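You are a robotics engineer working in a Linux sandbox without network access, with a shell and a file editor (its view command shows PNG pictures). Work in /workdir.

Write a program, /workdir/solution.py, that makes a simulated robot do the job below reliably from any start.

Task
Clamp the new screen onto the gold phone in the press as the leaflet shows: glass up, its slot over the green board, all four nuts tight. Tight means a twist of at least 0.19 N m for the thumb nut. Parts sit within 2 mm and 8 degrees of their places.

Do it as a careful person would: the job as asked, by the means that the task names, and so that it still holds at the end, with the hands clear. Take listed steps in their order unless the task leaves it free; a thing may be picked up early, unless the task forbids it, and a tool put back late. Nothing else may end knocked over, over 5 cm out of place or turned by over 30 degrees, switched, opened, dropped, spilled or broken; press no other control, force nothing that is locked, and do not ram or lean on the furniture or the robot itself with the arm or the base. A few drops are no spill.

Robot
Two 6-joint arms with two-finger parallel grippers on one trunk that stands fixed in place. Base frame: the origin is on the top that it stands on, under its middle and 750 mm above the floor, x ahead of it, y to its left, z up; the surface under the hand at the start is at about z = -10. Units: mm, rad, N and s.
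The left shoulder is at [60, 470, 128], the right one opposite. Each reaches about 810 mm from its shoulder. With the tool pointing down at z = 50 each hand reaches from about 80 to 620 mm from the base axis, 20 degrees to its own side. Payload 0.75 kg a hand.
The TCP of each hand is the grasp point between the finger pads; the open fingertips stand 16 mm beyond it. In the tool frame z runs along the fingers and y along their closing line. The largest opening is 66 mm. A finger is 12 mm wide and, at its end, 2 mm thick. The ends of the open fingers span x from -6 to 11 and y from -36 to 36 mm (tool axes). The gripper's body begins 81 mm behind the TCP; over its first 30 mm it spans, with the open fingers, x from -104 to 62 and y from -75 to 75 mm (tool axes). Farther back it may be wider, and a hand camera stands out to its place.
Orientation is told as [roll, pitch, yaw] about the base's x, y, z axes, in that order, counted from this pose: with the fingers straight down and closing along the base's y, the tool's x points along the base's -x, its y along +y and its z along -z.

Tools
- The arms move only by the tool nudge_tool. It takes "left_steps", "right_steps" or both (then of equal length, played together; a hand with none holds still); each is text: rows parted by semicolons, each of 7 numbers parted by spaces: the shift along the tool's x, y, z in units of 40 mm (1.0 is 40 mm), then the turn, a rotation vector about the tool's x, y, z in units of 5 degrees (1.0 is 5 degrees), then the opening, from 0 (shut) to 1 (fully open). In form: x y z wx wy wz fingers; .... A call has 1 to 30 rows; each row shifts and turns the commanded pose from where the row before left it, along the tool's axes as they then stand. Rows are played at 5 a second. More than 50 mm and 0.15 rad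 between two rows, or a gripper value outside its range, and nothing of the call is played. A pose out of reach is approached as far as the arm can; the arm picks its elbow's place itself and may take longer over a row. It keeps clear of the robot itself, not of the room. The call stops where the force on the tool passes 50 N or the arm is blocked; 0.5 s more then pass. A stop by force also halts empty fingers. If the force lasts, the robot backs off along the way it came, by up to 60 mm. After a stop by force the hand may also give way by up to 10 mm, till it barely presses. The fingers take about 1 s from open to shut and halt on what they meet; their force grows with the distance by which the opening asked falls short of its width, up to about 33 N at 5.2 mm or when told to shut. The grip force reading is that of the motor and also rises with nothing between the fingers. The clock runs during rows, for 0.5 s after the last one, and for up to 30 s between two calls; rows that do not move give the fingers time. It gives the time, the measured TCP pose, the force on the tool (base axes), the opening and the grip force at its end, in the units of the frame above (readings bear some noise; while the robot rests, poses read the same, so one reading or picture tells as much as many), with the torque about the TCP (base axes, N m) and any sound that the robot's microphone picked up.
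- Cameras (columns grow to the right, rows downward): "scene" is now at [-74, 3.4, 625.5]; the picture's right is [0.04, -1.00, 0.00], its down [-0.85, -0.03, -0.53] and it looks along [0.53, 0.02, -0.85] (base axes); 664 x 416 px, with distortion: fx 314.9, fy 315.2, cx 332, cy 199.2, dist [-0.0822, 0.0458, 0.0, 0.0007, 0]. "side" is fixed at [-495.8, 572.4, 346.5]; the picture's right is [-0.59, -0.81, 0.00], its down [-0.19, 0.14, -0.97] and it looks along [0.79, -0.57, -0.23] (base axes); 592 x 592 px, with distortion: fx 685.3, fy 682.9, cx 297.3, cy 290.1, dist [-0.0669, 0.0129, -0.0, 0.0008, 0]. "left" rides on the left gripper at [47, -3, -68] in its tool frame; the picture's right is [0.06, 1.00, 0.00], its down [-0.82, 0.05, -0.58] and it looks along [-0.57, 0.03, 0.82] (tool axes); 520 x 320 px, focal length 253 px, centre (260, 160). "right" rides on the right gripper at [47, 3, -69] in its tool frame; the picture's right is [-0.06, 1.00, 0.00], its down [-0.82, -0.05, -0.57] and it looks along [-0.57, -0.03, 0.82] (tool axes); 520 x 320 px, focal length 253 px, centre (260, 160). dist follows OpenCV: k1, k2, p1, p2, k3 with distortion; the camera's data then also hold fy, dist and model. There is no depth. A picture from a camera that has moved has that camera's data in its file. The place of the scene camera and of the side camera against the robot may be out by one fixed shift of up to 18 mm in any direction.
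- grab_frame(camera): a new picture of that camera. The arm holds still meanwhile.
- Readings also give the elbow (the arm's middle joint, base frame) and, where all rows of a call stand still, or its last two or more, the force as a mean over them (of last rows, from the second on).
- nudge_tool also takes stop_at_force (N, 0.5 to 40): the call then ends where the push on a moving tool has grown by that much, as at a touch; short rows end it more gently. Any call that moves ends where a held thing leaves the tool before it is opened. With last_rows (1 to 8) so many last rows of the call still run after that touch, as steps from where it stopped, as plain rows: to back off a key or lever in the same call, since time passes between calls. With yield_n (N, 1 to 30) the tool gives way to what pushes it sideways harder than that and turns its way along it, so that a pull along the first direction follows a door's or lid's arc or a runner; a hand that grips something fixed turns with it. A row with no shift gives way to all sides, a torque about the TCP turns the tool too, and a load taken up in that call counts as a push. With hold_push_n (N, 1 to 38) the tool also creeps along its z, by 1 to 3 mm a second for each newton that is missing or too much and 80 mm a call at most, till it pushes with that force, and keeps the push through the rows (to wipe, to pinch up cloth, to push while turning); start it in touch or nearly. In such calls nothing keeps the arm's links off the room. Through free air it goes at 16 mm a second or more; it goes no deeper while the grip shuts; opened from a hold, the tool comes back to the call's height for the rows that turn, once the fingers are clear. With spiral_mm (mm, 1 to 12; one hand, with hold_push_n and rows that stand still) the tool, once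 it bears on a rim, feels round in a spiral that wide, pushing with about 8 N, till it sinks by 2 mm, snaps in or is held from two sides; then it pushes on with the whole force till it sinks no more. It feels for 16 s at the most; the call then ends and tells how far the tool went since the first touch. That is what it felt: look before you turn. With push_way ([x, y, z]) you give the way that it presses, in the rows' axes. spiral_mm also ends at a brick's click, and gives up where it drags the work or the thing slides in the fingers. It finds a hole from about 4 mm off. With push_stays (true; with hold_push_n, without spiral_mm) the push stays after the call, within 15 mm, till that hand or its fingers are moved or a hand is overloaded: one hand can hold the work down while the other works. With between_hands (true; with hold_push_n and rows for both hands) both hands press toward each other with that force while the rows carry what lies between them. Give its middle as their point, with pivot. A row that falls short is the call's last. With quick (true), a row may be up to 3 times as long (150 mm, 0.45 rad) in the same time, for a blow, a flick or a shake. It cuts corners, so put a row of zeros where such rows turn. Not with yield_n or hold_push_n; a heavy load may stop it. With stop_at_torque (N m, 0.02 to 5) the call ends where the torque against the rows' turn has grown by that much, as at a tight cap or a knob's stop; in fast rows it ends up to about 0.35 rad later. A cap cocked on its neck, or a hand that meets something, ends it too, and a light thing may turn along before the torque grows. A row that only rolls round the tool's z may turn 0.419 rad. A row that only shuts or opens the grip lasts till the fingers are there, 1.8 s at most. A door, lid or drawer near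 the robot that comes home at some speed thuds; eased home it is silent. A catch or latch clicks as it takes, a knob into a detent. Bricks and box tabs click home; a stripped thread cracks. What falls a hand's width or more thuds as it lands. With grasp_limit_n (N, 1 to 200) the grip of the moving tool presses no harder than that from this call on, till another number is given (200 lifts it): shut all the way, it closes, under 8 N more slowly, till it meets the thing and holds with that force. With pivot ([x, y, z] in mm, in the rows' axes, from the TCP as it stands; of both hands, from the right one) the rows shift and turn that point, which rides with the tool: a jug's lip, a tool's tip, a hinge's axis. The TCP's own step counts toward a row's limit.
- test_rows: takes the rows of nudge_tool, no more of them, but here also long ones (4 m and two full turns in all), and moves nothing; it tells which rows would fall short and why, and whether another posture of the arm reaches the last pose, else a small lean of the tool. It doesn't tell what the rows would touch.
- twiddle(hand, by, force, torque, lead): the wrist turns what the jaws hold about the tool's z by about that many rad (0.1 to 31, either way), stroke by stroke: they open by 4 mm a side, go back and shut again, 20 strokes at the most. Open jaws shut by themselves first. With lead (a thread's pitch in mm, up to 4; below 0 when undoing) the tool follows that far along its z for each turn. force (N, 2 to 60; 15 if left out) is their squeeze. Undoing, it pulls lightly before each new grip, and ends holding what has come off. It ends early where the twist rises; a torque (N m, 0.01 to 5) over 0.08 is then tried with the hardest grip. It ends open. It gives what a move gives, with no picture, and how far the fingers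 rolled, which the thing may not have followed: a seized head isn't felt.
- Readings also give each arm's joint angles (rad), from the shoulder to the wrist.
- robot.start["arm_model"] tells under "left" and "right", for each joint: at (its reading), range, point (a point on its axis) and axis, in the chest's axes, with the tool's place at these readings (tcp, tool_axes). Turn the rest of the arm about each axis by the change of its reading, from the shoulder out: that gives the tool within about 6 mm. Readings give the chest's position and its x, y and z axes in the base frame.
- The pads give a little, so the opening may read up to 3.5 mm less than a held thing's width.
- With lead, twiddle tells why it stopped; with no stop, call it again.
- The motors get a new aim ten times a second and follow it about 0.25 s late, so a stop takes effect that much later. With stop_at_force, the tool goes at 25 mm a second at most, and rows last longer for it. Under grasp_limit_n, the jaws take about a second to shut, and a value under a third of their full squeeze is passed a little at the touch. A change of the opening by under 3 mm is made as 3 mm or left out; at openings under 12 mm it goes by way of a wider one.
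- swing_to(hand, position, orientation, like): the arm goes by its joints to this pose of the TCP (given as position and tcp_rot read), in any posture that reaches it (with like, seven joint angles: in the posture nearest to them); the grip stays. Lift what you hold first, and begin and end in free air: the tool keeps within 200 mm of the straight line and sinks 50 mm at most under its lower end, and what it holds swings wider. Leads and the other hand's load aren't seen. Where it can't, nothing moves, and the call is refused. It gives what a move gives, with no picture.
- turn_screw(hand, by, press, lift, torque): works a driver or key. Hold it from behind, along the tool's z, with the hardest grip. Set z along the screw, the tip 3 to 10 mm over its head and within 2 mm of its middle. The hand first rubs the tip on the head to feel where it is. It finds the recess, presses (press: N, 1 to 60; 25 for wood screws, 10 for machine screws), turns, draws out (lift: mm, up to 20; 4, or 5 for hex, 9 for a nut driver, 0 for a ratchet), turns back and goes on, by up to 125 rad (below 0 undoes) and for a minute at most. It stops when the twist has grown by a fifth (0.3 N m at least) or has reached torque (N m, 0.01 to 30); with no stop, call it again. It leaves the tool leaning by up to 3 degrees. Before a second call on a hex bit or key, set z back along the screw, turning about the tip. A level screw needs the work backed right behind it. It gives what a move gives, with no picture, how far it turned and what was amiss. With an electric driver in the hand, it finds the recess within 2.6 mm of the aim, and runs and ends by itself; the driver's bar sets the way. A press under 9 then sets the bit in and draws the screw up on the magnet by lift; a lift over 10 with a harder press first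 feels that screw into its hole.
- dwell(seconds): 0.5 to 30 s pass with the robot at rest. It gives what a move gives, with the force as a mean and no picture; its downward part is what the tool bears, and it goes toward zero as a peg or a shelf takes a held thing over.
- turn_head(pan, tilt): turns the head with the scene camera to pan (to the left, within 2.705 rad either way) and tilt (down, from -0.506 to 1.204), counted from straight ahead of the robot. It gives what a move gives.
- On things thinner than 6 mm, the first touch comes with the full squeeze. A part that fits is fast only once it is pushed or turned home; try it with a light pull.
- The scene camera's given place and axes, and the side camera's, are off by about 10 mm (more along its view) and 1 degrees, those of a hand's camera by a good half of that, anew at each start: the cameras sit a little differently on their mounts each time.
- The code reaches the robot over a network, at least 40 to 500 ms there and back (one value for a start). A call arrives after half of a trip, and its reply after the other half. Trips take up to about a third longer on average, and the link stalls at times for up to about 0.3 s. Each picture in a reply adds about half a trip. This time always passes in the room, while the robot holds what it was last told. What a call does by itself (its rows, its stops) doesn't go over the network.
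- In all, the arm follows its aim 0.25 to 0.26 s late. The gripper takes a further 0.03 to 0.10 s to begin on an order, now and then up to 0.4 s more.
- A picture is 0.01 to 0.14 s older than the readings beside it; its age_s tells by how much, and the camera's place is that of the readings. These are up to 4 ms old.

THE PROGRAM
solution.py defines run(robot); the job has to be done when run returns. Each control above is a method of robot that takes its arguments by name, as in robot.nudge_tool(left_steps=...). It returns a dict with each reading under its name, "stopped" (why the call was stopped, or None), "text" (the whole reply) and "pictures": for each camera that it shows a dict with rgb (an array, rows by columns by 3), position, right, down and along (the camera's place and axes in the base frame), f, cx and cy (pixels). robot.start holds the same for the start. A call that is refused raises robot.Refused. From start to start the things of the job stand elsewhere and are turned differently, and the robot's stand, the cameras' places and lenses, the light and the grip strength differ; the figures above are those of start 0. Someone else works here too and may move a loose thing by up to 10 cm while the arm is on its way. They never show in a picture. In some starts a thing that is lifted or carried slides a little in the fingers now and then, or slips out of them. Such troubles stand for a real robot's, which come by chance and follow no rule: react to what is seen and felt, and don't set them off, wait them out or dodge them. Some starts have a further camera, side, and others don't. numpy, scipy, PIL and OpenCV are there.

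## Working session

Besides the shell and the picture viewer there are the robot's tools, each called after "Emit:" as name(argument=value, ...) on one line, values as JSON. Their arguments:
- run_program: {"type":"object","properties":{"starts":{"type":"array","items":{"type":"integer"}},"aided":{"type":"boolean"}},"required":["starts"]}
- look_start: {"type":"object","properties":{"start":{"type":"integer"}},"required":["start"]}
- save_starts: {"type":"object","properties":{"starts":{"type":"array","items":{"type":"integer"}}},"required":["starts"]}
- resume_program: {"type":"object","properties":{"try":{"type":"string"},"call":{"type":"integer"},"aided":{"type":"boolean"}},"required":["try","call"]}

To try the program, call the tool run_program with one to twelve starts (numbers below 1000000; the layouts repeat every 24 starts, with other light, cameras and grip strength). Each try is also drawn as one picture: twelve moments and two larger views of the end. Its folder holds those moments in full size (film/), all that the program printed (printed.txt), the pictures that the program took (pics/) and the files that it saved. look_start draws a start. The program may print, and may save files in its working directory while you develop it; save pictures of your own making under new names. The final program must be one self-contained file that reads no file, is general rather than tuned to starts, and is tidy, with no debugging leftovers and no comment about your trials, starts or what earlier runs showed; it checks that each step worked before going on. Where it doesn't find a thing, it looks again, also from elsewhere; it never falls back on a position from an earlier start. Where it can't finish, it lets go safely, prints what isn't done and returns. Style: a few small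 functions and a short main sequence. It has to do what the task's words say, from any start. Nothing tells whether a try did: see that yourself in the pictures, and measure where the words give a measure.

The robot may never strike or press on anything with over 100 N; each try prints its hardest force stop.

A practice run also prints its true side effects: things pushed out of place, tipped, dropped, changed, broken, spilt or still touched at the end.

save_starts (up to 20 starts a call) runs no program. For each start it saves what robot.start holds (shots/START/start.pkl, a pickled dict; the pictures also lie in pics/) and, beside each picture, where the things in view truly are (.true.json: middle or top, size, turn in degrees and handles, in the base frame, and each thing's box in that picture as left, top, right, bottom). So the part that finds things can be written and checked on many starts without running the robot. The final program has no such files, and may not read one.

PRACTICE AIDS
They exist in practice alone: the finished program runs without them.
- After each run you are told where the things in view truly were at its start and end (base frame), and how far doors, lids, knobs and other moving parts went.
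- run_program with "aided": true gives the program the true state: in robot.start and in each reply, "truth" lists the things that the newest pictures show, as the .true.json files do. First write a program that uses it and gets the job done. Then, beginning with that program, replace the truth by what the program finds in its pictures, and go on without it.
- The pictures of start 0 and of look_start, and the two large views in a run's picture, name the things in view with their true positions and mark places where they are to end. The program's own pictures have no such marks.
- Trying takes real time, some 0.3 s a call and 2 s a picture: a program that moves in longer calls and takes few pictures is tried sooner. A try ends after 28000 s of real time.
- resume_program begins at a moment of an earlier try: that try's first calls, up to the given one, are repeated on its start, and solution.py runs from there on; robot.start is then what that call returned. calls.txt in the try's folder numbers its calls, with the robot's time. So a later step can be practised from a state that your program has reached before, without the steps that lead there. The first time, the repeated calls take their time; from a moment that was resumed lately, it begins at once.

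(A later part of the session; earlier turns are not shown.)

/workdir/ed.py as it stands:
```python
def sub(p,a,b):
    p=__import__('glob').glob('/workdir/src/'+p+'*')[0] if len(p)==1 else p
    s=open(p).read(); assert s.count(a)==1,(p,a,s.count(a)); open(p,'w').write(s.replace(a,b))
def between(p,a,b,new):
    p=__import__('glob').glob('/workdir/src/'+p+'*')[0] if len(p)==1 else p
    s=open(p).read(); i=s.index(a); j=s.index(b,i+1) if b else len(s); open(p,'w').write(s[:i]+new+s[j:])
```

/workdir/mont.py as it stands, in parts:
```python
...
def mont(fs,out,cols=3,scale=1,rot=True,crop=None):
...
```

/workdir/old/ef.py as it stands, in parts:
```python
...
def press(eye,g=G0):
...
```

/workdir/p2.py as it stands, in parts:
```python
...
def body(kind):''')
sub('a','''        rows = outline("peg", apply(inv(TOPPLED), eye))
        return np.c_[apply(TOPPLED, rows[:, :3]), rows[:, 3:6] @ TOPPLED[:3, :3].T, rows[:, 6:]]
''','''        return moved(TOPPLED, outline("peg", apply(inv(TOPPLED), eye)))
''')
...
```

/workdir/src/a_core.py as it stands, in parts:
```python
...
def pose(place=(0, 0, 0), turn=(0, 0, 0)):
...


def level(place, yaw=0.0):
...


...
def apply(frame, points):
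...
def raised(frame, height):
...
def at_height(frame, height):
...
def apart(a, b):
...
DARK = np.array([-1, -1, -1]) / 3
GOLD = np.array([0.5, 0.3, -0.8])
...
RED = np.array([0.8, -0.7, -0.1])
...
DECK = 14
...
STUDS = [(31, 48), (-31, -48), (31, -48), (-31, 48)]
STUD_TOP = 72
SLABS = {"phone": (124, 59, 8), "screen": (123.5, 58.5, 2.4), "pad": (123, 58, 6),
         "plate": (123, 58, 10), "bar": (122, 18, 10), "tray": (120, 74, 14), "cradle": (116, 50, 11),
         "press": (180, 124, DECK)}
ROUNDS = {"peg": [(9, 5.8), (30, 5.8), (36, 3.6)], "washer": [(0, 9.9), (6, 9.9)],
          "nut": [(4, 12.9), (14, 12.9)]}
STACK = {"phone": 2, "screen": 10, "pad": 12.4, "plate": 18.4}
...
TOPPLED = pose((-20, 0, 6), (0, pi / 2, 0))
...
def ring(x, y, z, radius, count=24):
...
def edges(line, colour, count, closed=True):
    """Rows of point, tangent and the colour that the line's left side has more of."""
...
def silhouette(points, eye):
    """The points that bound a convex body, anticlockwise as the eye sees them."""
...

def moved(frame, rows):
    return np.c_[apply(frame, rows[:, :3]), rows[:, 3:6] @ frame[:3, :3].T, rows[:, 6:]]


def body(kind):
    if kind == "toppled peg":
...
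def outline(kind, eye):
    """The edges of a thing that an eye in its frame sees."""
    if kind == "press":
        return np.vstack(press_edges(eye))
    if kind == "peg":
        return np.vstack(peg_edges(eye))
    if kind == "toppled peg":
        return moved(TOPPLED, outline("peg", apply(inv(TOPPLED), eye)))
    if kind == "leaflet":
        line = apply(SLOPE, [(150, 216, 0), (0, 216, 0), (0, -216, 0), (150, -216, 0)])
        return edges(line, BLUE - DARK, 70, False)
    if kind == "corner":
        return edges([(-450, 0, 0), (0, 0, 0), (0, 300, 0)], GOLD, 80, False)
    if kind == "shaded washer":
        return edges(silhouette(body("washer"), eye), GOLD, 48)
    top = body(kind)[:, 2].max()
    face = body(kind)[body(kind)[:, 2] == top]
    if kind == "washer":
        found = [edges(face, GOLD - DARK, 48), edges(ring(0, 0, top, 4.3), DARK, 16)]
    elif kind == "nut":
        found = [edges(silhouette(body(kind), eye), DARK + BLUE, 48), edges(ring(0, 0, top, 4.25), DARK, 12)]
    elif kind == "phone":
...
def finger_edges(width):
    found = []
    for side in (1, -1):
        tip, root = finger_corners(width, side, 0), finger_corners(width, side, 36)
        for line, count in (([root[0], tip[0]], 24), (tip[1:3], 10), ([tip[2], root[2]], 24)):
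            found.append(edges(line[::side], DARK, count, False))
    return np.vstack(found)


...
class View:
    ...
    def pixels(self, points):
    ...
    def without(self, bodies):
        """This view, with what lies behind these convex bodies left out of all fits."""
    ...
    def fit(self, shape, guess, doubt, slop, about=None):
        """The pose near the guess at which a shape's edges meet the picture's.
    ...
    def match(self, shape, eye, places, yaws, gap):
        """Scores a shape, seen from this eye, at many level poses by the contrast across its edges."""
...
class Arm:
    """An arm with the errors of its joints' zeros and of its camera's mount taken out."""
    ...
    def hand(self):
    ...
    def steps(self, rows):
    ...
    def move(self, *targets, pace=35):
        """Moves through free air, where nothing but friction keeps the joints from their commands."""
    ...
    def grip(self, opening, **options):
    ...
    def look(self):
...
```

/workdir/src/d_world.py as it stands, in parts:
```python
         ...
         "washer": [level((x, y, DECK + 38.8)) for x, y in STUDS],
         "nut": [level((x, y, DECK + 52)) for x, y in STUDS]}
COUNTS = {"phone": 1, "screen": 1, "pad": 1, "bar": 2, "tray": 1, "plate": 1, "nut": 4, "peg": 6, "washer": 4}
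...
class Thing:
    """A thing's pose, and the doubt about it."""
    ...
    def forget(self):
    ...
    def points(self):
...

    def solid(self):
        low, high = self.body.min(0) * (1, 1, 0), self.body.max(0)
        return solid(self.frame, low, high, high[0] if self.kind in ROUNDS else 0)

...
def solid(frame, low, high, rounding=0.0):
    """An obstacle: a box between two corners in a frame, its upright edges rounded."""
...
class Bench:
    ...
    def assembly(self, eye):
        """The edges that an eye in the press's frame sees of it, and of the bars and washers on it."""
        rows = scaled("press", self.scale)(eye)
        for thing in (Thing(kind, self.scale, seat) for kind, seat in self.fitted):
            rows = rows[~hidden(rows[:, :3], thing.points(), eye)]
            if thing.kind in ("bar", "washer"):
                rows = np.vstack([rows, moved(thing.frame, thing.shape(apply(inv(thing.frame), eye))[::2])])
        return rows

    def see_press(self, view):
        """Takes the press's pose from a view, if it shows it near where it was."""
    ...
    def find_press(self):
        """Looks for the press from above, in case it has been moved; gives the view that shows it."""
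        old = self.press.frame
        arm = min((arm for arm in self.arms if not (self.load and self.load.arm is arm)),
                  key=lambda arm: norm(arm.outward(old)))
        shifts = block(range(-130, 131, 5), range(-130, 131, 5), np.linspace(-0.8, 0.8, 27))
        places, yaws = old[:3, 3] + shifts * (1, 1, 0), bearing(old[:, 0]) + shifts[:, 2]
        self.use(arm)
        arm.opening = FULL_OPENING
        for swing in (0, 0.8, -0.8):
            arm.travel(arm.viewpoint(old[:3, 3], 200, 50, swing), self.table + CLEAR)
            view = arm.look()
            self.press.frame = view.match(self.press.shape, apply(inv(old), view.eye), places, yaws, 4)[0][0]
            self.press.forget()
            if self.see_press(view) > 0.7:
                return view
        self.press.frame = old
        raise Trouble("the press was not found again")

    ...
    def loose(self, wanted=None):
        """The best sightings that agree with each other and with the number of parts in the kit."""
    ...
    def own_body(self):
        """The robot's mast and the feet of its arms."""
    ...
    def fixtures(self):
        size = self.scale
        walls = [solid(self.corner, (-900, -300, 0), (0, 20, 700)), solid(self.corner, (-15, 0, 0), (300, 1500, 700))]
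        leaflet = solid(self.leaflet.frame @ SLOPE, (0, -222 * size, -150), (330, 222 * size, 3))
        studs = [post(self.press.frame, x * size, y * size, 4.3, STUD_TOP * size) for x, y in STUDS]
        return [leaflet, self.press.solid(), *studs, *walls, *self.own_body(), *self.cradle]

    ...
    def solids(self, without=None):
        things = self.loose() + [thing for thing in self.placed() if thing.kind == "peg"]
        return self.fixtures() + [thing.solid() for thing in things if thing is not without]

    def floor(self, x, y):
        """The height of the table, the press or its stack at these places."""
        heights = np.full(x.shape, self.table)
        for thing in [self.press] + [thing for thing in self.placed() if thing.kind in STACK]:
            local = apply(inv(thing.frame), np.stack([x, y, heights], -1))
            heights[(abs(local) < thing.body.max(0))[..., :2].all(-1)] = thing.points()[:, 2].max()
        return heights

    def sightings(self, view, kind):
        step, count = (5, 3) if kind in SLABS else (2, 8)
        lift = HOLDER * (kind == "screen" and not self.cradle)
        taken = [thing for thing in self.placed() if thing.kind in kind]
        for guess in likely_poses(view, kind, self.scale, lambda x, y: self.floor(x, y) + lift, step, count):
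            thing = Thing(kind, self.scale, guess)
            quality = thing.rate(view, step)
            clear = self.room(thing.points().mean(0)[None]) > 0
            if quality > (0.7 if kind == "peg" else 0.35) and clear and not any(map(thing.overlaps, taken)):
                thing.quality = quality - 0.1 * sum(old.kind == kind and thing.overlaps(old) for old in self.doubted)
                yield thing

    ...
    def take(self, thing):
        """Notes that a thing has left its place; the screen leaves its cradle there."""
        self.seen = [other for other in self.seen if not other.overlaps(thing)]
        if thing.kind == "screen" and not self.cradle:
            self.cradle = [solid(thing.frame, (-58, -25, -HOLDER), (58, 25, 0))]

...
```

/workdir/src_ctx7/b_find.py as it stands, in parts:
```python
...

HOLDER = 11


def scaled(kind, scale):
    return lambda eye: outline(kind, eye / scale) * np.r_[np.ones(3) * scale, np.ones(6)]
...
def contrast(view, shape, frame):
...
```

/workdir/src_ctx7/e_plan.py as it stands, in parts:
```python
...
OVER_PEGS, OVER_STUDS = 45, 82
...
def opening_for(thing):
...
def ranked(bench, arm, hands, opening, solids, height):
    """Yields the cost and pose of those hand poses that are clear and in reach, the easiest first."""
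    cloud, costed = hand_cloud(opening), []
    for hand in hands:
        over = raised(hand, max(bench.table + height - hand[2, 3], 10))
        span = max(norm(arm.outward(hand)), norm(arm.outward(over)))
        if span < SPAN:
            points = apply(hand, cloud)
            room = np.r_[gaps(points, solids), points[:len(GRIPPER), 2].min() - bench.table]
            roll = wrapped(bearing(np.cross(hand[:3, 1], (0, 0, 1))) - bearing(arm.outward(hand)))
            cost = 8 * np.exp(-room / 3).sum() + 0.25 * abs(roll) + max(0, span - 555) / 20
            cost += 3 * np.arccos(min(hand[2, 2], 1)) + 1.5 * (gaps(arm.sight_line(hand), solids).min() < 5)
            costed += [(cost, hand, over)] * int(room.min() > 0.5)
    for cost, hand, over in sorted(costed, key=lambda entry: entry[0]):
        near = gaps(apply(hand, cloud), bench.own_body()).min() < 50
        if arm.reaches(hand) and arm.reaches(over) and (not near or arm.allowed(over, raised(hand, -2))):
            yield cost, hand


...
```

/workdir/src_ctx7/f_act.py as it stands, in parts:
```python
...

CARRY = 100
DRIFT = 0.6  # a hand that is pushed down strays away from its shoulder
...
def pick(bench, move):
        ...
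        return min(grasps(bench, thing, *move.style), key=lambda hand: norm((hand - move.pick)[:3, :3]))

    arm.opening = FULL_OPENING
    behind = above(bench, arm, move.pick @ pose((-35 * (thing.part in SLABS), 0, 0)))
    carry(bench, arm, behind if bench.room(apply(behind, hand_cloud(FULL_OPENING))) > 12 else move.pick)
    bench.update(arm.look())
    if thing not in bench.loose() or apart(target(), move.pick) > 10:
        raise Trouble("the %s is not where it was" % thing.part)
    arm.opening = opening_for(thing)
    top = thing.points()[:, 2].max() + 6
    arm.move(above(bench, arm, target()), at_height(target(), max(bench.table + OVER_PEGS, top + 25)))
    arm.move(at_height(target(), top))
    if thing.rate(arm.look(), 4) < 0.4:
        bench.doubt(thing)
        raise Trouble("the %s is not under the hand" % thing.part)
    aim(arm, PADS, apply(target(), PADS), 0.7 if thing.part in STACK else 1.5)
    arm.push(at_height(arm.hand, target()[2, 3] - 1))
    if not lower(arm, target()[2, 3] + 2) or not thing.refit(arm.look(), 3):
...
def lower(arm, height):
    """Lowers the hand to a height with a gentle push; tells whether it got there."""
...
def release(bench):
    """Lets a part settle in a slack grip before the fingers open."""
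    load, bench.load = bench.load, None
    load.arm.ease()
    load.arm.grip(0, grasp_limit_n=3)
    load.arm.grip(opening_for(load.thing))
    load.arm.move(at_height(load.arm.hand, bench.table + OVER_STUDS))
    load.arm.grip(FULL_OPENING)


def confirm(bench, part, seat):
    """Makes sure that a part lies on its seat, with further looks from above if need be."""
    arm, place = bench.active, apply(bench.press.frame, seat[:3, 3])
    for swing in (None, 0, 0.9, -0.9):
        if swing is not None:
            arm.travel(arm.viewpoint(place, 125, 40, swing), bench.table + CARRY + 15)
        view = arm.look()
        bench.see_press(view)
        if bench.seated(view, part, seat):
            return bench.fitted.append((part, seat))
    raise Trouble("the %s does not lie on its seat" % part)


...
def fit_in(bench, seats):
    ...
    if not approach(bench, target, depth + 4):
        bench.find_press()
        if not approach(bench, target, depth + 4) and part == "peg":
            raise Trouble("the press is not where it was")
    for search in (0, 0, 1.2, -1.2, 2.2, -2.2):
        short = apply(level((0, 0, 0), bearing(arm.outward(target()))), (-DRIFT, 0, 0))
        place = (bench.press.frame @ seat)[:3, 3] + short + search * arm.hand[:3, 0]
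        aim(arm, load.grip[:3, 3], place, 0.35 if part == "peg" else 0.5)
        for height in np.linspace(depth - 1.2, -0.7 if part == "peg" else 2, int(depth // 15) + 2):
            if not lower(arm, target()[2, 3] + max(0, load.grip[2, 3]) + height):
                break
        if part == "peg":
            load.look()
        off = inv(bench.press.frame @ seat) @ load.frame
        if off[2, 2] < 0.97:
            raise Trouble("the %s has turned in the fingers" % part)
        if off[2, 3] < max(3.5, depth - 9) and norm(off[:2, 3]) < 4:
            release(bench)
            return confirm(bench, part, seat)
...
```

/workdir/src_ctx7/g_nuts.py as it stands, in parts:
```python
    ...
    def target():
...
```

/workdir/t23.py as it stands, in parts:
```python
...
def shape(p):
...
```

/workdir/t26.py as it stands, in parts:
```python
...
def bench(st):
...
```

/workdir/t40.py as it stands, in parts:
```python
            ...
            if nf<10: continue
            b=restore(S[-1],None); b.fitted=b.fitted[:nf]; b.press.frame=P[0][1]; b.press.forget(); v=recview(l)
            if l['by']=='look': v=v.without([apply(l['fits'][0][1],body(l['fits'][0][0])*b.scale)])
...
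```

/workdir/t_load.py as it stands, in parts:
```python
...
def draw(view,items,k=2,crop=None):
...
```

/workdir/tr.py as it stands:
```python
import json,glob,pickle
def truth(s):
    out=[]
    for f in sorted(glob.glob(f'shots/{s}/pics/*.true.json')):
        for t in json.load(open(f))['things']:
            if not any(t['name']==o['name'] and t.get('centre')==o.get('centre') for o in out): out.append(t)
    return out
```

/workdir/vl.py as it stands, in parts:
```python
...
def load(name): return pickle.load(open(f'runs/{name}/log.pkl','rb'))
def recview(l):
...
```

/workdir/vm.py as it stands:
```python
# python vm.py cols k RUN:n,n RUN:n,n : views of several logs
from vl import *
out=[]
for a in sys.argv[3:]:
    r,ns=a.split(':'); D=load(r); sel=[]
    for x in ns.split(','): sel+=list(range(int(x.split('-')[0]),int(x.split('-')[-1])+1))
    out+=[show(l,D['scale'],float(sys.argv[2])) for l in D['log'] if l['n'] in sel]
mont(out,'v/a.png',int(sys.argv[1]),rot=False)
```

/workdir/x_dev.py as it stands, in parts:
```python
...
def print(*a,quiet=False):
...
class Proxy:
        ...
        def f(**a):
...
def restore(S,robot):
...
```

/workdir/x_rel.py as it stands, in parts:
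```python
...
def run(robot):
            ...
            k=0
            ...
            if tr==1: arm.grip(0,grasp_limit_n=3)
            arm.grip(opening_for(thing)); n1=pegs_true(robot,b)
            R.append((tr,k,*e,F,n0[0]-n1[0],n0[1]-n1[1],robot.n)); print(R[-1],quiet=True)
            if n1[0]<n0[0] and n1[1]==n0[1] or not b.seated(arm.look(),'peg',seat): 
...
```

```bash
cd /workdir && cat > t41.py <<'E'
from t32 import *
out=[]
for a in sys.argv[1:]:
    r,ns=a.split(':'); D=load(r); steps=[int(x.split()[1]) for x in open(f'runs/{r}/trace.txt') if x.startswith('step')]
    for n in map(int,ns.split(',')):
        l=[l for l in D['log'] if l['n']>=n and any(f[0]=='press' for f in l['fits'])][0]; P=[f for f in l['fits'] if f[0]=='press']
        i=max(i for i,s in enumerate(D['states']) if s['n']<l['n']); b=restore(D['states'][i],None); b.fitted=b.fitted[:steps[i]]; b.press.frame=P[0][1]; b.press.forget(); v=recview(l)
        if l['by']=='look': v=v.without([apply(l['fits'][0][1],body(l['fits'][0][0])*b.scale)])
        F,q,_=v.fit(b.press.shape,b.press.frame,b.press.doubt,5); print(l['n'],q)
        out.append(cv2.rotate(draw(v,[(b.press.shape,F)],2.1),cv2.ROTATE_180)[:,200:900])
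mont(out,'v/a.png',3,rot=False)
E
python t41.py 038_start20:932,760 038_start21:764
```

```text
932 0.4943820224719101
761 0.6805555555555556
764 0.7538461538461538
```

View /workdir/v/a.png

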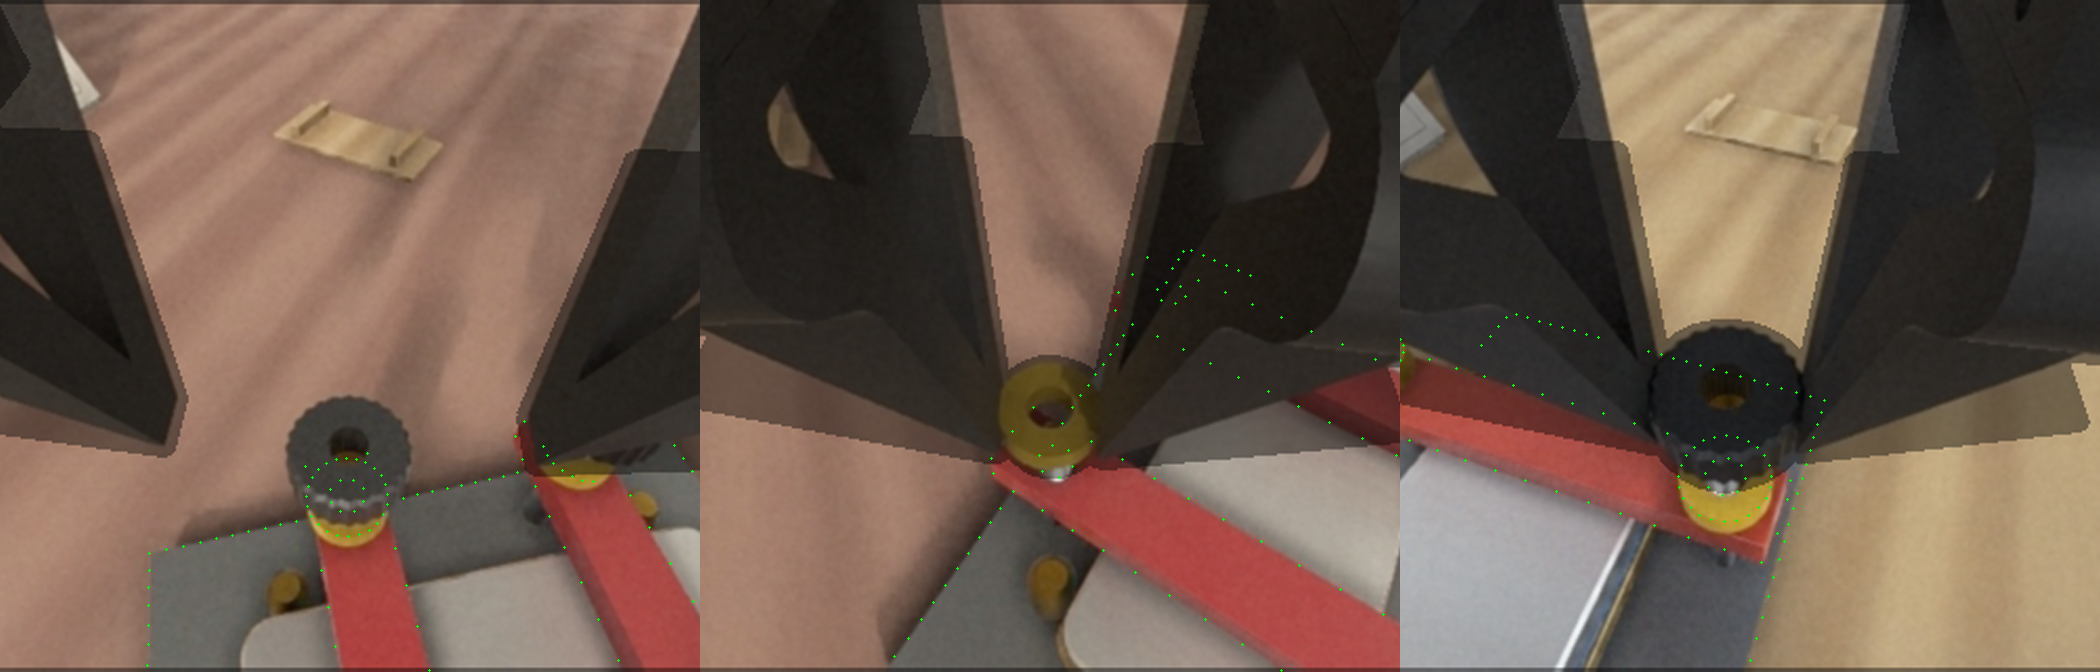

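```bash
cd /workdir && cat > p3.py <<'E'
from ed import *
sub('a','''def moved(frame, rows):
    return np.c_[apply(frame, rows[:, :3]), rows[:, 3:6] @ frame[:3, :3].T, rows[:, 6:]]


''','')
sub('a','''        return moved(TOPPLED, outline("peg", apply(inv(TOPPLED), eye)))
''','''        rows = outline("peg", apply(inv(TOPPLED), eye))
        return np.c_[apply(TOPPLED, rows[:, :3]), rows[:, 3:6] @ TOPPLED[:3, :3].T, rows[:, 6:]]
''')
sub('d','''                rows = np.vstack([rows, moved(thing.frame, thing.shape(apply(inv(thing.frame), eye))[::2])])
''','''                colour, count = (RED, 50) if thing.kind == "bar" else (GOLD, 14)
                rows = np.vstack([rows, edges(silhouette(thing.points(), eye), colour, count)])
''')
sub('d','''            view = arm.look()
            self.press.frame = view.match(self.press.shape, apply(inv(old), view.eye), places, yaws, 4)[0][0]
            self.press.forget()
            if self.see_press(view) > 0.7:
                return view
''','''            view = arm.look()
            for self.press.frame in [old, *best(view.match(self.assembly, apply(inv(old), view.eye), places, yaws, 4), 4)]:
                self.press.forget()
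                if self.see_press(view) > 0.7:
                    return view
''')
sub('b','''    found = []
    for frame, score in view.match(scaled(kind, scale), eye, places, yaws, 0.8 * step):
        if score > 0.25 and len(found) < count and all(apart(frame, other) > 12 for other in found):
            found.append(frame)
    return found
''','''    return best(view.match(scaled(kind, scale), eye, places, yaws, 0.8 * step), count)


def best(matches, count):
    """The poses of the best matches that lie apart from each other."""
    found = []
    for frame, score in matches:
        if score > 0.25 and len(found) < count and all(apart(frame, other) > 12 for other in found):
            found.append(frame)
    return found
''')
E
python p3.py; sed -i "s/b.fitted=b.fitted\[:nf\];/b.fitted=b.fitted[:nf+(l['by']=='confirm')];/" t40.py; python t40.py 038_start0 038_start21 038_start20 | cut -c10-; cat > t42.py <<'E'
# find_press offline from displaced guesses
from t32 import *
rng=np.random.default_rng(0)
for r in sys.argv[1:]:
    D=load(r); steps=[int(x.split()[1]) for x in open(f'runs/{r}/trace.txt') if x.startswith('step')]; o=[]
    for l in [l for l in D['log'] if l['by']=='find_press'][-8:]:
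        i=max(i for i,s in enumerate(D['states']) if s['n']<l['n']); b=restore(D['states'][i],None); b.fitted=b.fitted[:steps[i]]; v=recview(l); F=b.press.frame
        Arm.travel=lambda *a:0; Arm.look=lambda s:v; b.use=lambda a:0
        for k in range(3):
            b.press.frame=F@level(np.r_[rng.uniform(-70,70,2),0]*(k>0),rng.uniform(-.6,.6)*(k>0)); t=time.time()
            try: b.find_press(); o.append('%.2f'%b.see_press(v)+('(%d)'%apart(F,b.press.frame) if apart(F,b.press.frame)>3 else ''))
            except Trouble: o.append('X')
    print(r,steps[i],*o,'%.1fs'%(time.time()-t))
E
python t42.py 038_start0 038_start15 038_start20 038_start21 038_start23 038_start16 038_start13
```

```text
0 ('find_press', 0) 1 old fails 0 new q mean 0.94 min 0.94 shift med 0.1 max 0.1 dz 0.4 yaw max 0.0
0 ('look', 0) 4 old fails 0 new q mean 0.96 min 0.94 shift med 0.4 max 1.2 dz -0.1 yaw max 0.1
0 ('confirm', 0) 2 old fails 0 new q mean 0.87 min 0.81 shift med 0.2 max 0.3 dz 0.0 yaw max 0.0
0 ('look', 1) 12 old fails 0 new q mean 0.83 min 0.76 shift med 0.8 max 1.1 dz 0.4 yaw max 0.4
0 ('confirm', 1) 4 old fails 0 new q mean 0.79 min 0.72 shift med 0.6 max 1.1 dz 0.4 yaw max 0.5
0 ('look', 2) 8 old fails 0 new q mean 0.81 min 0.75 shift med 0.3 max 0.6 dz 0.1 yaw max 0.8
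0 ('confirm', 2) 4 old fails 0 new q mean 0.80 min 0.73 shift med 0.4 max 0.8 dz 0.4 yaw max 0.5
0 ('find_press', 3) 8 old fails 0 new q mean 0.70 min 0.00 shift med 0.2 max 0.4 dz 1.2 yaw max 0.2
21 ('find_press', 0) 1 old fails 0 new q mean 0.97 min 0.97 shift med 0.0 max 0.0 dz 0.0 yaw max 0.0
21 ('look', 0) 4 old fails 0 new q mean 0.95 min 0.92 shift med 0.2 max 0.2 dz 0.2 yaw max 0.2
21 ('confirm', 0) 2 old fails 0 new q mean 0.89 min 0.84 shift med 0.2 max 0.3 dz -0.0 yaw max 0.1
21 ('look', 1) 8 old fails 2 new q mean 0.84 min 0.78 shift med 1.1 max 2.3 dz -0.6 yaw max 1.3
21 ('confirm', 1) 6 old fails 0 new q mean 0.78 min 0.74 shift med 0.8 max 1.6 dz -0.7 yaw max 0.7
21 ('look', 2) 10 old fails 4 new q mean 0.81 min 0.73 shift med 1.0 max 1.8 dz -0.1 yaw max 0.4
21 ('confirm', 2) 7 old fails 0 new q mean 0.75 min 0.68 shift med 0.7 max 1.5 dz 0.1 yaw max 1.0
21 ('find_press', 2) 17 old fails 8 new q mean 0.45 min 0.00 shift med 0.1 max 0.4 dz 0.3 yaw max 0.2
20 ('find_press', 0) 1 old fails 0 new q mean 0.86 min 0.86 shift med 0.1 max 0.1 dz -0.1 yaw max 0.0
20 ('look', 0) 7 old fails 0 new q mean 0.94 min 0.90 shift med 0.1 max 0.2 dz 0.1 yaw max 0.3
20 ('confirm', 0) 2 old fails 0 new q mean 0.84 min 0.83 shift med 0.1 max 0.1 dz -0.2 yaw max 0.1
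20 ('look', 1) 8 old fails 0 new q mean 0.75 min 0.66 shift med 0.2 max 1.2 dz 0.0 yaw max 0.5
20 ('confirm', 1) 5 old fails 0 new q mean 0.71 min 0.65 shift med 0.2 max 0.4 dz 0.2 yaw max 0.2
20 ('look', 2) 8 old fails 0 new q mean 0.76 min 0.69 shift med 0.3 max 0.5 dz -0.0 yaw max 0.4
20 ('confirm', 2) 4 old fails 0 new q mean 0.77 min 0.73 shift med 0.3 max 0.4 dz 0.2 yaw max 0.1
20 ('find_press', 3) 21 old fails 20 new q mean 0.05 min 0.00 shift med 0.0 max 2.2 dz 0.1 yaw max 3.5
038_start0 20 0.82(12) 0.82(12) 0.82(12) 0.81(13) 0.79(13) 0.82(13) 0.79(13) 0.81(13) 0.80(13) 0.80(13) 0.81(13) 0.80(13) 0.84(13) 0.79(13) 0.84(13) 0.84(13) 0.81(13) 0.81(13) 0.83(13) 0.83(13) 0.81(13) 0.77(13) 0.80(13) 0.79(13) 0.6s
038_start15 20 0.91 0.92 0.92 0.89 0.90 0.89 0.90 0.90 0.88 0.94 0.92 0.94 0.85 0.85 0.86 0.89 0.88 0.88 0.92 0.92 0.91 0.87 0.85 0.86 0.6s
038_start20 20 0.86 0.85 0.87 0.78 0.77 0.78 0.76 0.77 0.76 0.86 0.85 0.85 0.81 0.81 0.80 0.71 0.72 0.73 0.82 0.80 0.82 0.79 0.80 0.79 0.7s
038_start21 19 0.89 0.90 0.90 0.83 0.81 0.81 0.85 0.85 0.86 0.87 0.86 0.86 0.81 0.79 0.82 0.83 0.84 0.84 0.86 0.87 0.87 0.88 0.88 0.88 0.8s
038_start23 15 0.84 0.84 0.84 0.74 0.73 0.76 0.73 0.72 0.72 0.73 0.75 0.74 0.73 0.75 0.74 0.78 0.79 0.80 0.79 0.78 0.80 0.84(58) 0.84(58) 0.84(58) 0.8s
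038_start16 6 0.97 0.97 0.97 0.96 0.95 0.96 0.91 0.91 0.91 0.90 0.89 0.89 0.91 0.91 0.91 0.92 0.92 0.92 0.91 0.91 0.91 0.91 0.91 0.92 0.5s
038_start13 20 0.95 0.94 0.95 0.89 0.88 0.87 0.90 0.90 0.91 0.88 0.88 0.88 0.90 0.94 0.91 0.90 0.88 0.88 0.90 0.93 0.91 0.90 0.89 0.91 0.6s
```

```bash
cd /workdir && cat > p4.py <<'E'
from ed import *
sub('b','return best(view.match','return distinct(view.match'); sub('b','def best(matches','def distinct(matches')
between('d','            for self.press.frame in [old','        self.press.frame = old\n','''            guesses = [old, *distinct(view.match(self.assembly, apply(inv(old), view.eye), places, yaws, 4), 4)]
            self.press.forget()
            frames = [view.fit(self.assembly, guess, self.press.doubt, 5)[0] for guess in guesses]
            self.press.frame = max(frames, key=lambda frame: contrast(view, self.assembly, frame))
            if self.see_press(view) > 0.6:
                return view
''')
# cradle as a thing
sub('b','HOLDER = 11\n\n\n','')
sub('d','*walls, *self.own_body(), *self.cradle]','*walls, *self.own_body(), *map(Thing.solid, self.cradle)]')
sub('d','for thing in [self.press] + [thing for thing in self.placed() if thing.kind in STACK]:','for thing in [*self.cradle, self.press] + [thing for thing in self.placed() if thing.kind in STACK]:')
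sub('d','"""The height of the table, the press or its stack at these places."""','"""The height of the table, the screen\'s cradle, the press or its stack at these places."""')
sub('d','lift = HOLDER * (kind','lift = SLABS["cradle"][2] * (kind')
sub('d','self.cradle = [solid(thing.frame, (-58, -25, -HOLDER), (58, 25, 0))]','self.cradle = [Thing("cradle", self.scale, at_height(thing.frame, self.table))]')
# placed parts are obstacles
sub('d','''        things = self.loose() + [thing for thing in self.placed() if thing.kind == "peg"]
        return self.fixtures() + [thing.solid() for thing in things if thing is not without]
''','''        """All obstacles. A nut that only rests on its stud gets a wide berth."""
        placed = [thing.solid(6 * (thing.kind == "nut")) for thing in self.placed() if thing.kind not in STACK]
        return self.fixtures() + placed + [thing.solid() for thing in self.loose() if thing is not without]
''')
sub('d','''    def solid(self):
        low, high = self.body.min(0) * (1, 1, 0), self.body.max(0)
''','''    def solid(self, margin=0):
        low, high = (self.body.min(0) - margin) * (1, 1, 0), self.body.max(0) + margin
''')
sub('d','level((x, y, DECK + 52))','level((x, y, DECK + 53))')
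sub('e','np.arccos(min(hand[2, 2], 1))','np.arccos(np.clip(hand[2, 2], -1, 1))')
sub('f','CARRY = 100','CARRY = 110')
sub('f','''    arm.opening = opening_for(thing)
    top =''','''    arm.grip(opening_for(thing))
    top =''')
sub('f','''    load.arm.move(at_height(load.arm.hand, bench.table + OVER_STUDS))
''','''    load.arm.move(raised(load.arm.hand, max(bench.table + OVER_STUDS + 4 - load.arm.hand[2, 3], 35)))
''')
sub('f','''    arm, place = bench.active, apply(bench.press.frame, seat[:3, 3])
''','''    arm, place = bench.active, apply(bench.press.frame, seat[:3, 3])
    bench.fitted.append((part, seat))
''')
sub('f','''            return bench.fitted.append((part, seat))
''','''            return
    bench.fitted.pop()
''')
sub('f','bench.table + CARRY + 15','bench.table + CARRY + 5')
sub('f','''        for height in np.linspace(depth - 1.2, -0.7 if part == "peg" else 2, int(depth // 15) + 2):
            if not lower(arm, target()[2, 3] + max(0, load.grip[2, 3]) + height):
''','''        last = -0.7 if part in ROUNDS else 2 + max(0, load.grip[2, 3])  # fingertips under a slab land on the stack
        for height in np.linspace(depth - 1.2, last, int(depth // 15) + 2):
            if not lower(arm, target()[2, 3] + height):
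''')
E
python p4.py; python t42.py 038_start20 038_start23; python t26.py 0 1 5 13 15 20
```

```text
038_start20 20 0.86 0.84 0.87 0.78 0.78 0.77 0.75 0.75 0.74 0.85 0.88 0.88 0.80 0.82 0.79 0.74 0.75 0.73 0.82 0.82 0.81 0.79 0.78 0.79 0.8s
038_start23 15 0.84 0.84 0.84 0.77 0.74 0.74 0.73 0.73 0.73 0.76 0.76 0.76 0.75 0.76 0.75 0.81 0.80 0.80 0.80 0.80 0.79 0.85(58) 0.86(58) 0.84(58) 0.9s
0: toppled peg l (0.6, 0) 6 | peg l (0.3, 0) 5 | phone r (0, 0) 9 | 7s 34
1: peg r (-0.3, 0) 4 | pad r (-0.15, 0) 10 | washer r (-0.45, 0) 4 | 6s 32
5: phone r (0, 0) 9 | 9s 76
13: peg l (-0.15, 0) 5 | 6s 35
15: bar r (0.45, 0) 5 | 7s 122
20: phone r (0, 0) 10 | 7s 43
```

```bash
cd /workdir && ./tt 038_start23 1140 1170 | cut -c1-100; grep -n "not under" runs/038*/trace.txt | cut -c10-60 | tr '\n' ';'; grep -B1 "not under" runs/038_start{23,15,20}/trace.txt | grep refit | cut -c10-70; python vm.py 4 1 038_start23:1150-1168
```

```text
 1141 trim [0. 2.9] moved [0.2 2.2]
 1142 pick z2.2 [ 0.6 0.1 1.8 0. -0.3 0.4] F [-2. 2. 11.2]
 1143 refit washer 0.56 [-0.1 0. 0.2 0. 0. 0.6] z0.3
 1144 grip 18.3 32.7
 1145 move z29.0 [ 1.4 3. -0.5 0.2 -0.4 0.9] F [ 0.5 0.8 -6.4]
 1146 load 0.95 [-2.5 0.4 -2.5] pitch 25.9
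 1147 move z103.3 [-4.9 -3.1 -5.6 0.9 0.8 -0.4] F [-9.3 14.5 -2.2]
 1148 load 0.95 [-2.4 0.4 -2.5] pitch 26.7
 1148 refit press 0.71 [ 1. 0.7 -0. -0. -0. -0.1] z0.2
 1149 move z96.5 [ 1.1 -0.1 -4.8 0.1 -0.1 0.1] F [ 9.2 -17. 0. ]
 1150 move z82.5 [ 0.6 -0.3 2.8 -0.1 -0.1 -0.3] F [ 1.8 -3.1 4.2]
 1151 load 0.95 [-2.4 0.4 -2.5] pitch 26.8
 1151 refit press 0.00 [ 0. 0. 0. -0. -0. -0.] z0.2
 1153 trim [-0.6 0.7] moved [-0.3 0.7]
 1154 lower z74.9 [ 0.6 0.5 0.3 0.4 -0.1 -0.1] F [ 1.8 -2.3 2.8]
 1155 lower z66.5 [-0.9 -0.2 1.1 -0. 0. -0. ] F [ 1.6 -2.2 3.2]
 1156 lower z58.1 [ 0.5 -0.9 4.1 -0.2 -0.2 -0. ] F [ 1.4 -3.8 8.4]
 1158 grip 19.0 5.8
 1159 grip 33.0 0.2
 1160 move z82.0 [-0.4 0.2 0.7 0.3 0.2 -0. ] F [-0.6 0. -5.5]
 1161 grip 65.9 0.0
 1162 refit press 0.00 [ 0. 0. 0. -0. -0. -0.] z0.2
 1162 refit washer 0.00 [0. 0. 0. 0. 0. 0.] z55.2
 1163 move z180.2 [-0.3 -0.3 1.8 -0.7 -0.3 0.1] F [ 6. -11.8 1.6]
 1164 refit press 0.88 [-0.7 0.3 0.5 0.1 -0.1 0. ] z0.7
 1164 refit washer 0.00 [0. 0. 0. 0. 0. 0.] z55.8
 1165 move z180.2 [ 0.7 0.3 -0.5 0.4 -0.5 -0.2] F [-4.6 11.2 -4.4]
 1166 refit press 0.98 [ 0.2 -0.7 -0.4 -0. -0. 0. ] z0.4
 1166 refit washer 0.00 [0. 0. 0. 0. 0. 0.] z55.4
 1167 move z180.2 [ 0.2 -0.2 -0.2 -0.1 0.2 0.1] F [-5.5 6.5 -1.3]
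 1168 refit press 1.00 [-0.1 0.1 -0. 0. 0. 0. ] z0.3
 1168 refit washer 0.00 [0. 0. 0. 0. 0. 0.] z55.4
 TROUBLE 1168 confirm
Setback: the washer does not lie on its seat.
 1169 grip 65.9 0.0
 1170 move z180.1 [ 0. 0. 0. -0. 0. -0.] F [-3.7 5.6 -3.1]
start14/trace.txt:282:Setback: the peg is not under;start15/trace.txt:418:Setback: the bar is not under;start17/trace.txt:180:Setback: the peg is not under;start20/trace.txt:395:Setback: the pad is not under;start21/trace.txt:768:Setback: the nut is not under;start23/trace.txt:820:Setback: the washer is not un;start23/trace.txt:853:Setback: the washer is not un;start23/trace.txt:886:Setback: the washer is not un;start23/trace.txt:919:Setback: the washer is not un;
```

View /workdir/v/a.png

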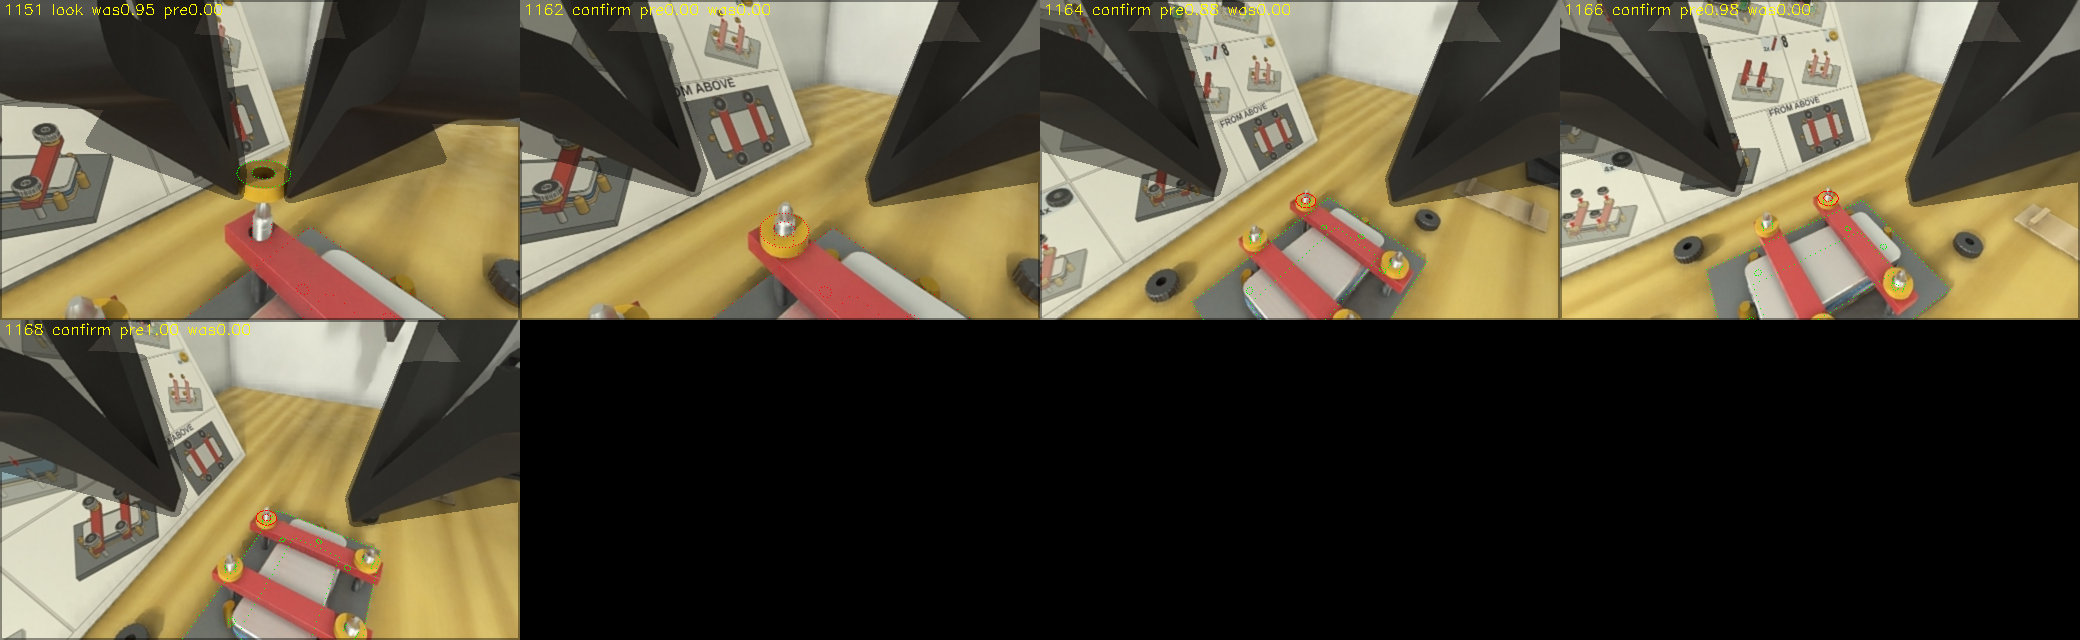

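```bash
cd /workdir && cat > t43.py <<'E'
from t32 import *
import glob
def mk(f,s): return lambda eye:np.vstack(f(eye/s))*np.r_[np.ones(3)*s,np.ones(6)]
W=body('washer'); hole=edges(ring(0,0,6,4.3),DARK,16)
A={'old':lambda e:[outline('washer',e)],'sil':lambda e:[edges(silhouette(W,e),GOLD,48)],'sil+hole':lambda e:[edges(silhouette(W,e),GOLD,48),hole],'sil-red':lambda e:[edges(silhouette(W,e),GOLD-.5*RED,48)],
 'both':lambda e:[edges(silhouette(W,e),GOLD,32),edges(ring(0,0,6,9.9),GOLD-DARK,16),hole]}
R={}
for r in sorted(glob.glob('runs/029*')+glob.glob('runs/038*')):
    r=r[5:]; D=load(r); s=D['scale']
    if r=='038_start19': continue
    for l in D['log']:
        for k,F,q in l['fits']:
            if k=='washer' and l['by'] in('pick','confirm'):
                v=recview(l); t=Thing(k,s,F); cases=[(l['by'],F)]
                if l['by']=='confirm':
                    P=[f[1] for f in l['fits'] if f[0]=='press'][0]; v=v.without([apply(P,s*np.vstack([ring(x,y,z,3) for z in (DECK+45,STUD_TOP)])) for x,y in STUDS])
                for by,F in cases:
                    o=[]
                    for f in A.values():
                        G,sh,_=v.fit(mk(f,s),F@pose((1,-1,0)),t.doubt,4); o+=[sh,contrast(v,mk(f,s),G),apart(F,G)]
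                    R.setdefault(by,[]).append(o)
            if k=='bar' and l['by']=='confirm':
                v=recview(l); P=[f[1] for f in l['fits'] if f[0]=='press'][0]; v=v.without([apply(P,s*np.vstack([ring(x,y,z,3) for z in (DECK+45,STUD_TOP)])) for x,y in STUDS])
                for x in(-48,48):
                    F2=F@pose((x*s,0,10*s)); t=Thing('washer',s,F2); o=[]
                    for f in A.values():
                        G,sh,_=v.fit(mk(f,s),t.frame,t.doubt,4); o+=[sh,contrast(v,mk(f,s),G),apart(F2,G)]
                    R.setdefault('none',[]).append(o)
for by,o in R.items():
    o=np.array(o); print(by,len(o))
    for i,k in enumerate(A): print('  ',k,'share',np.percentile(o[:,3*i],[0,5,50,100]),'rate',np.percentile(o[:,3*i]*o[:,3*i+1],[0,5,50,100]),'shift',np.percentile(o[:,3*i+2],[50,95]))
E
python t43.py
```

```text
none 36
   old share [0.   0.   0.17 0.44] rate [-0.08 -0.07  0.    0.1 ] shift [2.09 6.33]
   sil share [0.   0.   0.22 0.41] rate [-0.05 -0.01  0.03  0.19] shift [2.12 6.38]
   sil+hole share [0.   0.   0.2  0.41] rate [-0.04 -0.    0.02  0.15] shift [1.91 4.48]
   sil-red share [0.   0.   0.   0.34] rate [-0.17 -0.05  0.    0.04] shift [0.   4.05]
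   both share [0.   0.   0.21 0.38] rate [-0.07 -0.04  0.    0.11] shift [1.21 5.54]
pick 84
   old share [0.45 0.53 0.88 1.  ] rate [0.17 0.27 0.86 1.  ] shift [0.16 0.67]
   sil share [0.58 0.69 0.82 0.96] rate [0.58 0.67 0.81 0.96] shift [1.72 3.07]
   sil+hole share [0.61 0.67 0.77 0.89] rate [0.61 0.64 0.75 0.89] shift [1.93 3.35]
   sil-red share [0.48 0.71 0.83 0.96] rate [0.46 0.66 0.83 0.95] shift [1.86 3.22]
   both share [0.5  0.55 0.62 0.91] rate [0.46 0.51 0.62 0.87] shift [0.98 2.32]
confirm 45
   old share [0.43 0.52 0.65 1.  ] rate [0.1  0.35 0.49 0.89] shift [1.84 3.27]
   sil share [0.63 0.69 0.92 1.  ] rate [0.31 0.37 0.8  0.99] shift [1.93 3.3 ]
   sil+hole share [0.6  0.69 0.92 1.  ] rate [0.23 0.28 0.67 0.84] shift [1.92 3.3 ]
   sil-red share [0.65 0.72 0.95 1.  ] rate [0.3  0.51 0.95 1.  ] shift [1.82 3.13]
   both share [0.38 0.5  0.62 0.74] rate [0.16 0.18 0.45 0.61] shift [1.68 3.18]
```

```bash
cd /workdir && cat > t44.py <<'E'
from t32 import *
out=[]
for r in ('038_start23','038_start0','038_start20','038_start13','029_start4'):
    D=load(r); s=D['scale']
    for by in('pick','confirm'):
      L=[(l,F) for l in D['log'] for k,F,q in l['fits'] if k=='washer' and l['by']==by]
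      for l,F in (L[:2] if by=='pick' else L[:1]):
        v=recview(l); t=Thing('washer',s,F); sh=scaled('shaded washer',s); G,q,_=v.fit(sh,F,t.doubt,4); c=v.pixels(apply(F,[(0,0,3)]))[0]*4
        o=draw(v,[(t.shape,F,(0,0,255)),(sh,G)],4); o=cv2.rotate(cv2.getRectSubPix(o,(280,280),tuple(map(float,c))),cv2.ROTATE_180)
        cv2.putText(o,'%.2f %s'%(q,(l['hand'][:3,:3].T@(G-F)[:3,3]).round(1)),(2,12),0,.5,(255,255,0),1); out.append(o)
mont(out,'v/a.png',6,rot=False)
E
python t44.py
```

```text
(no output)
```

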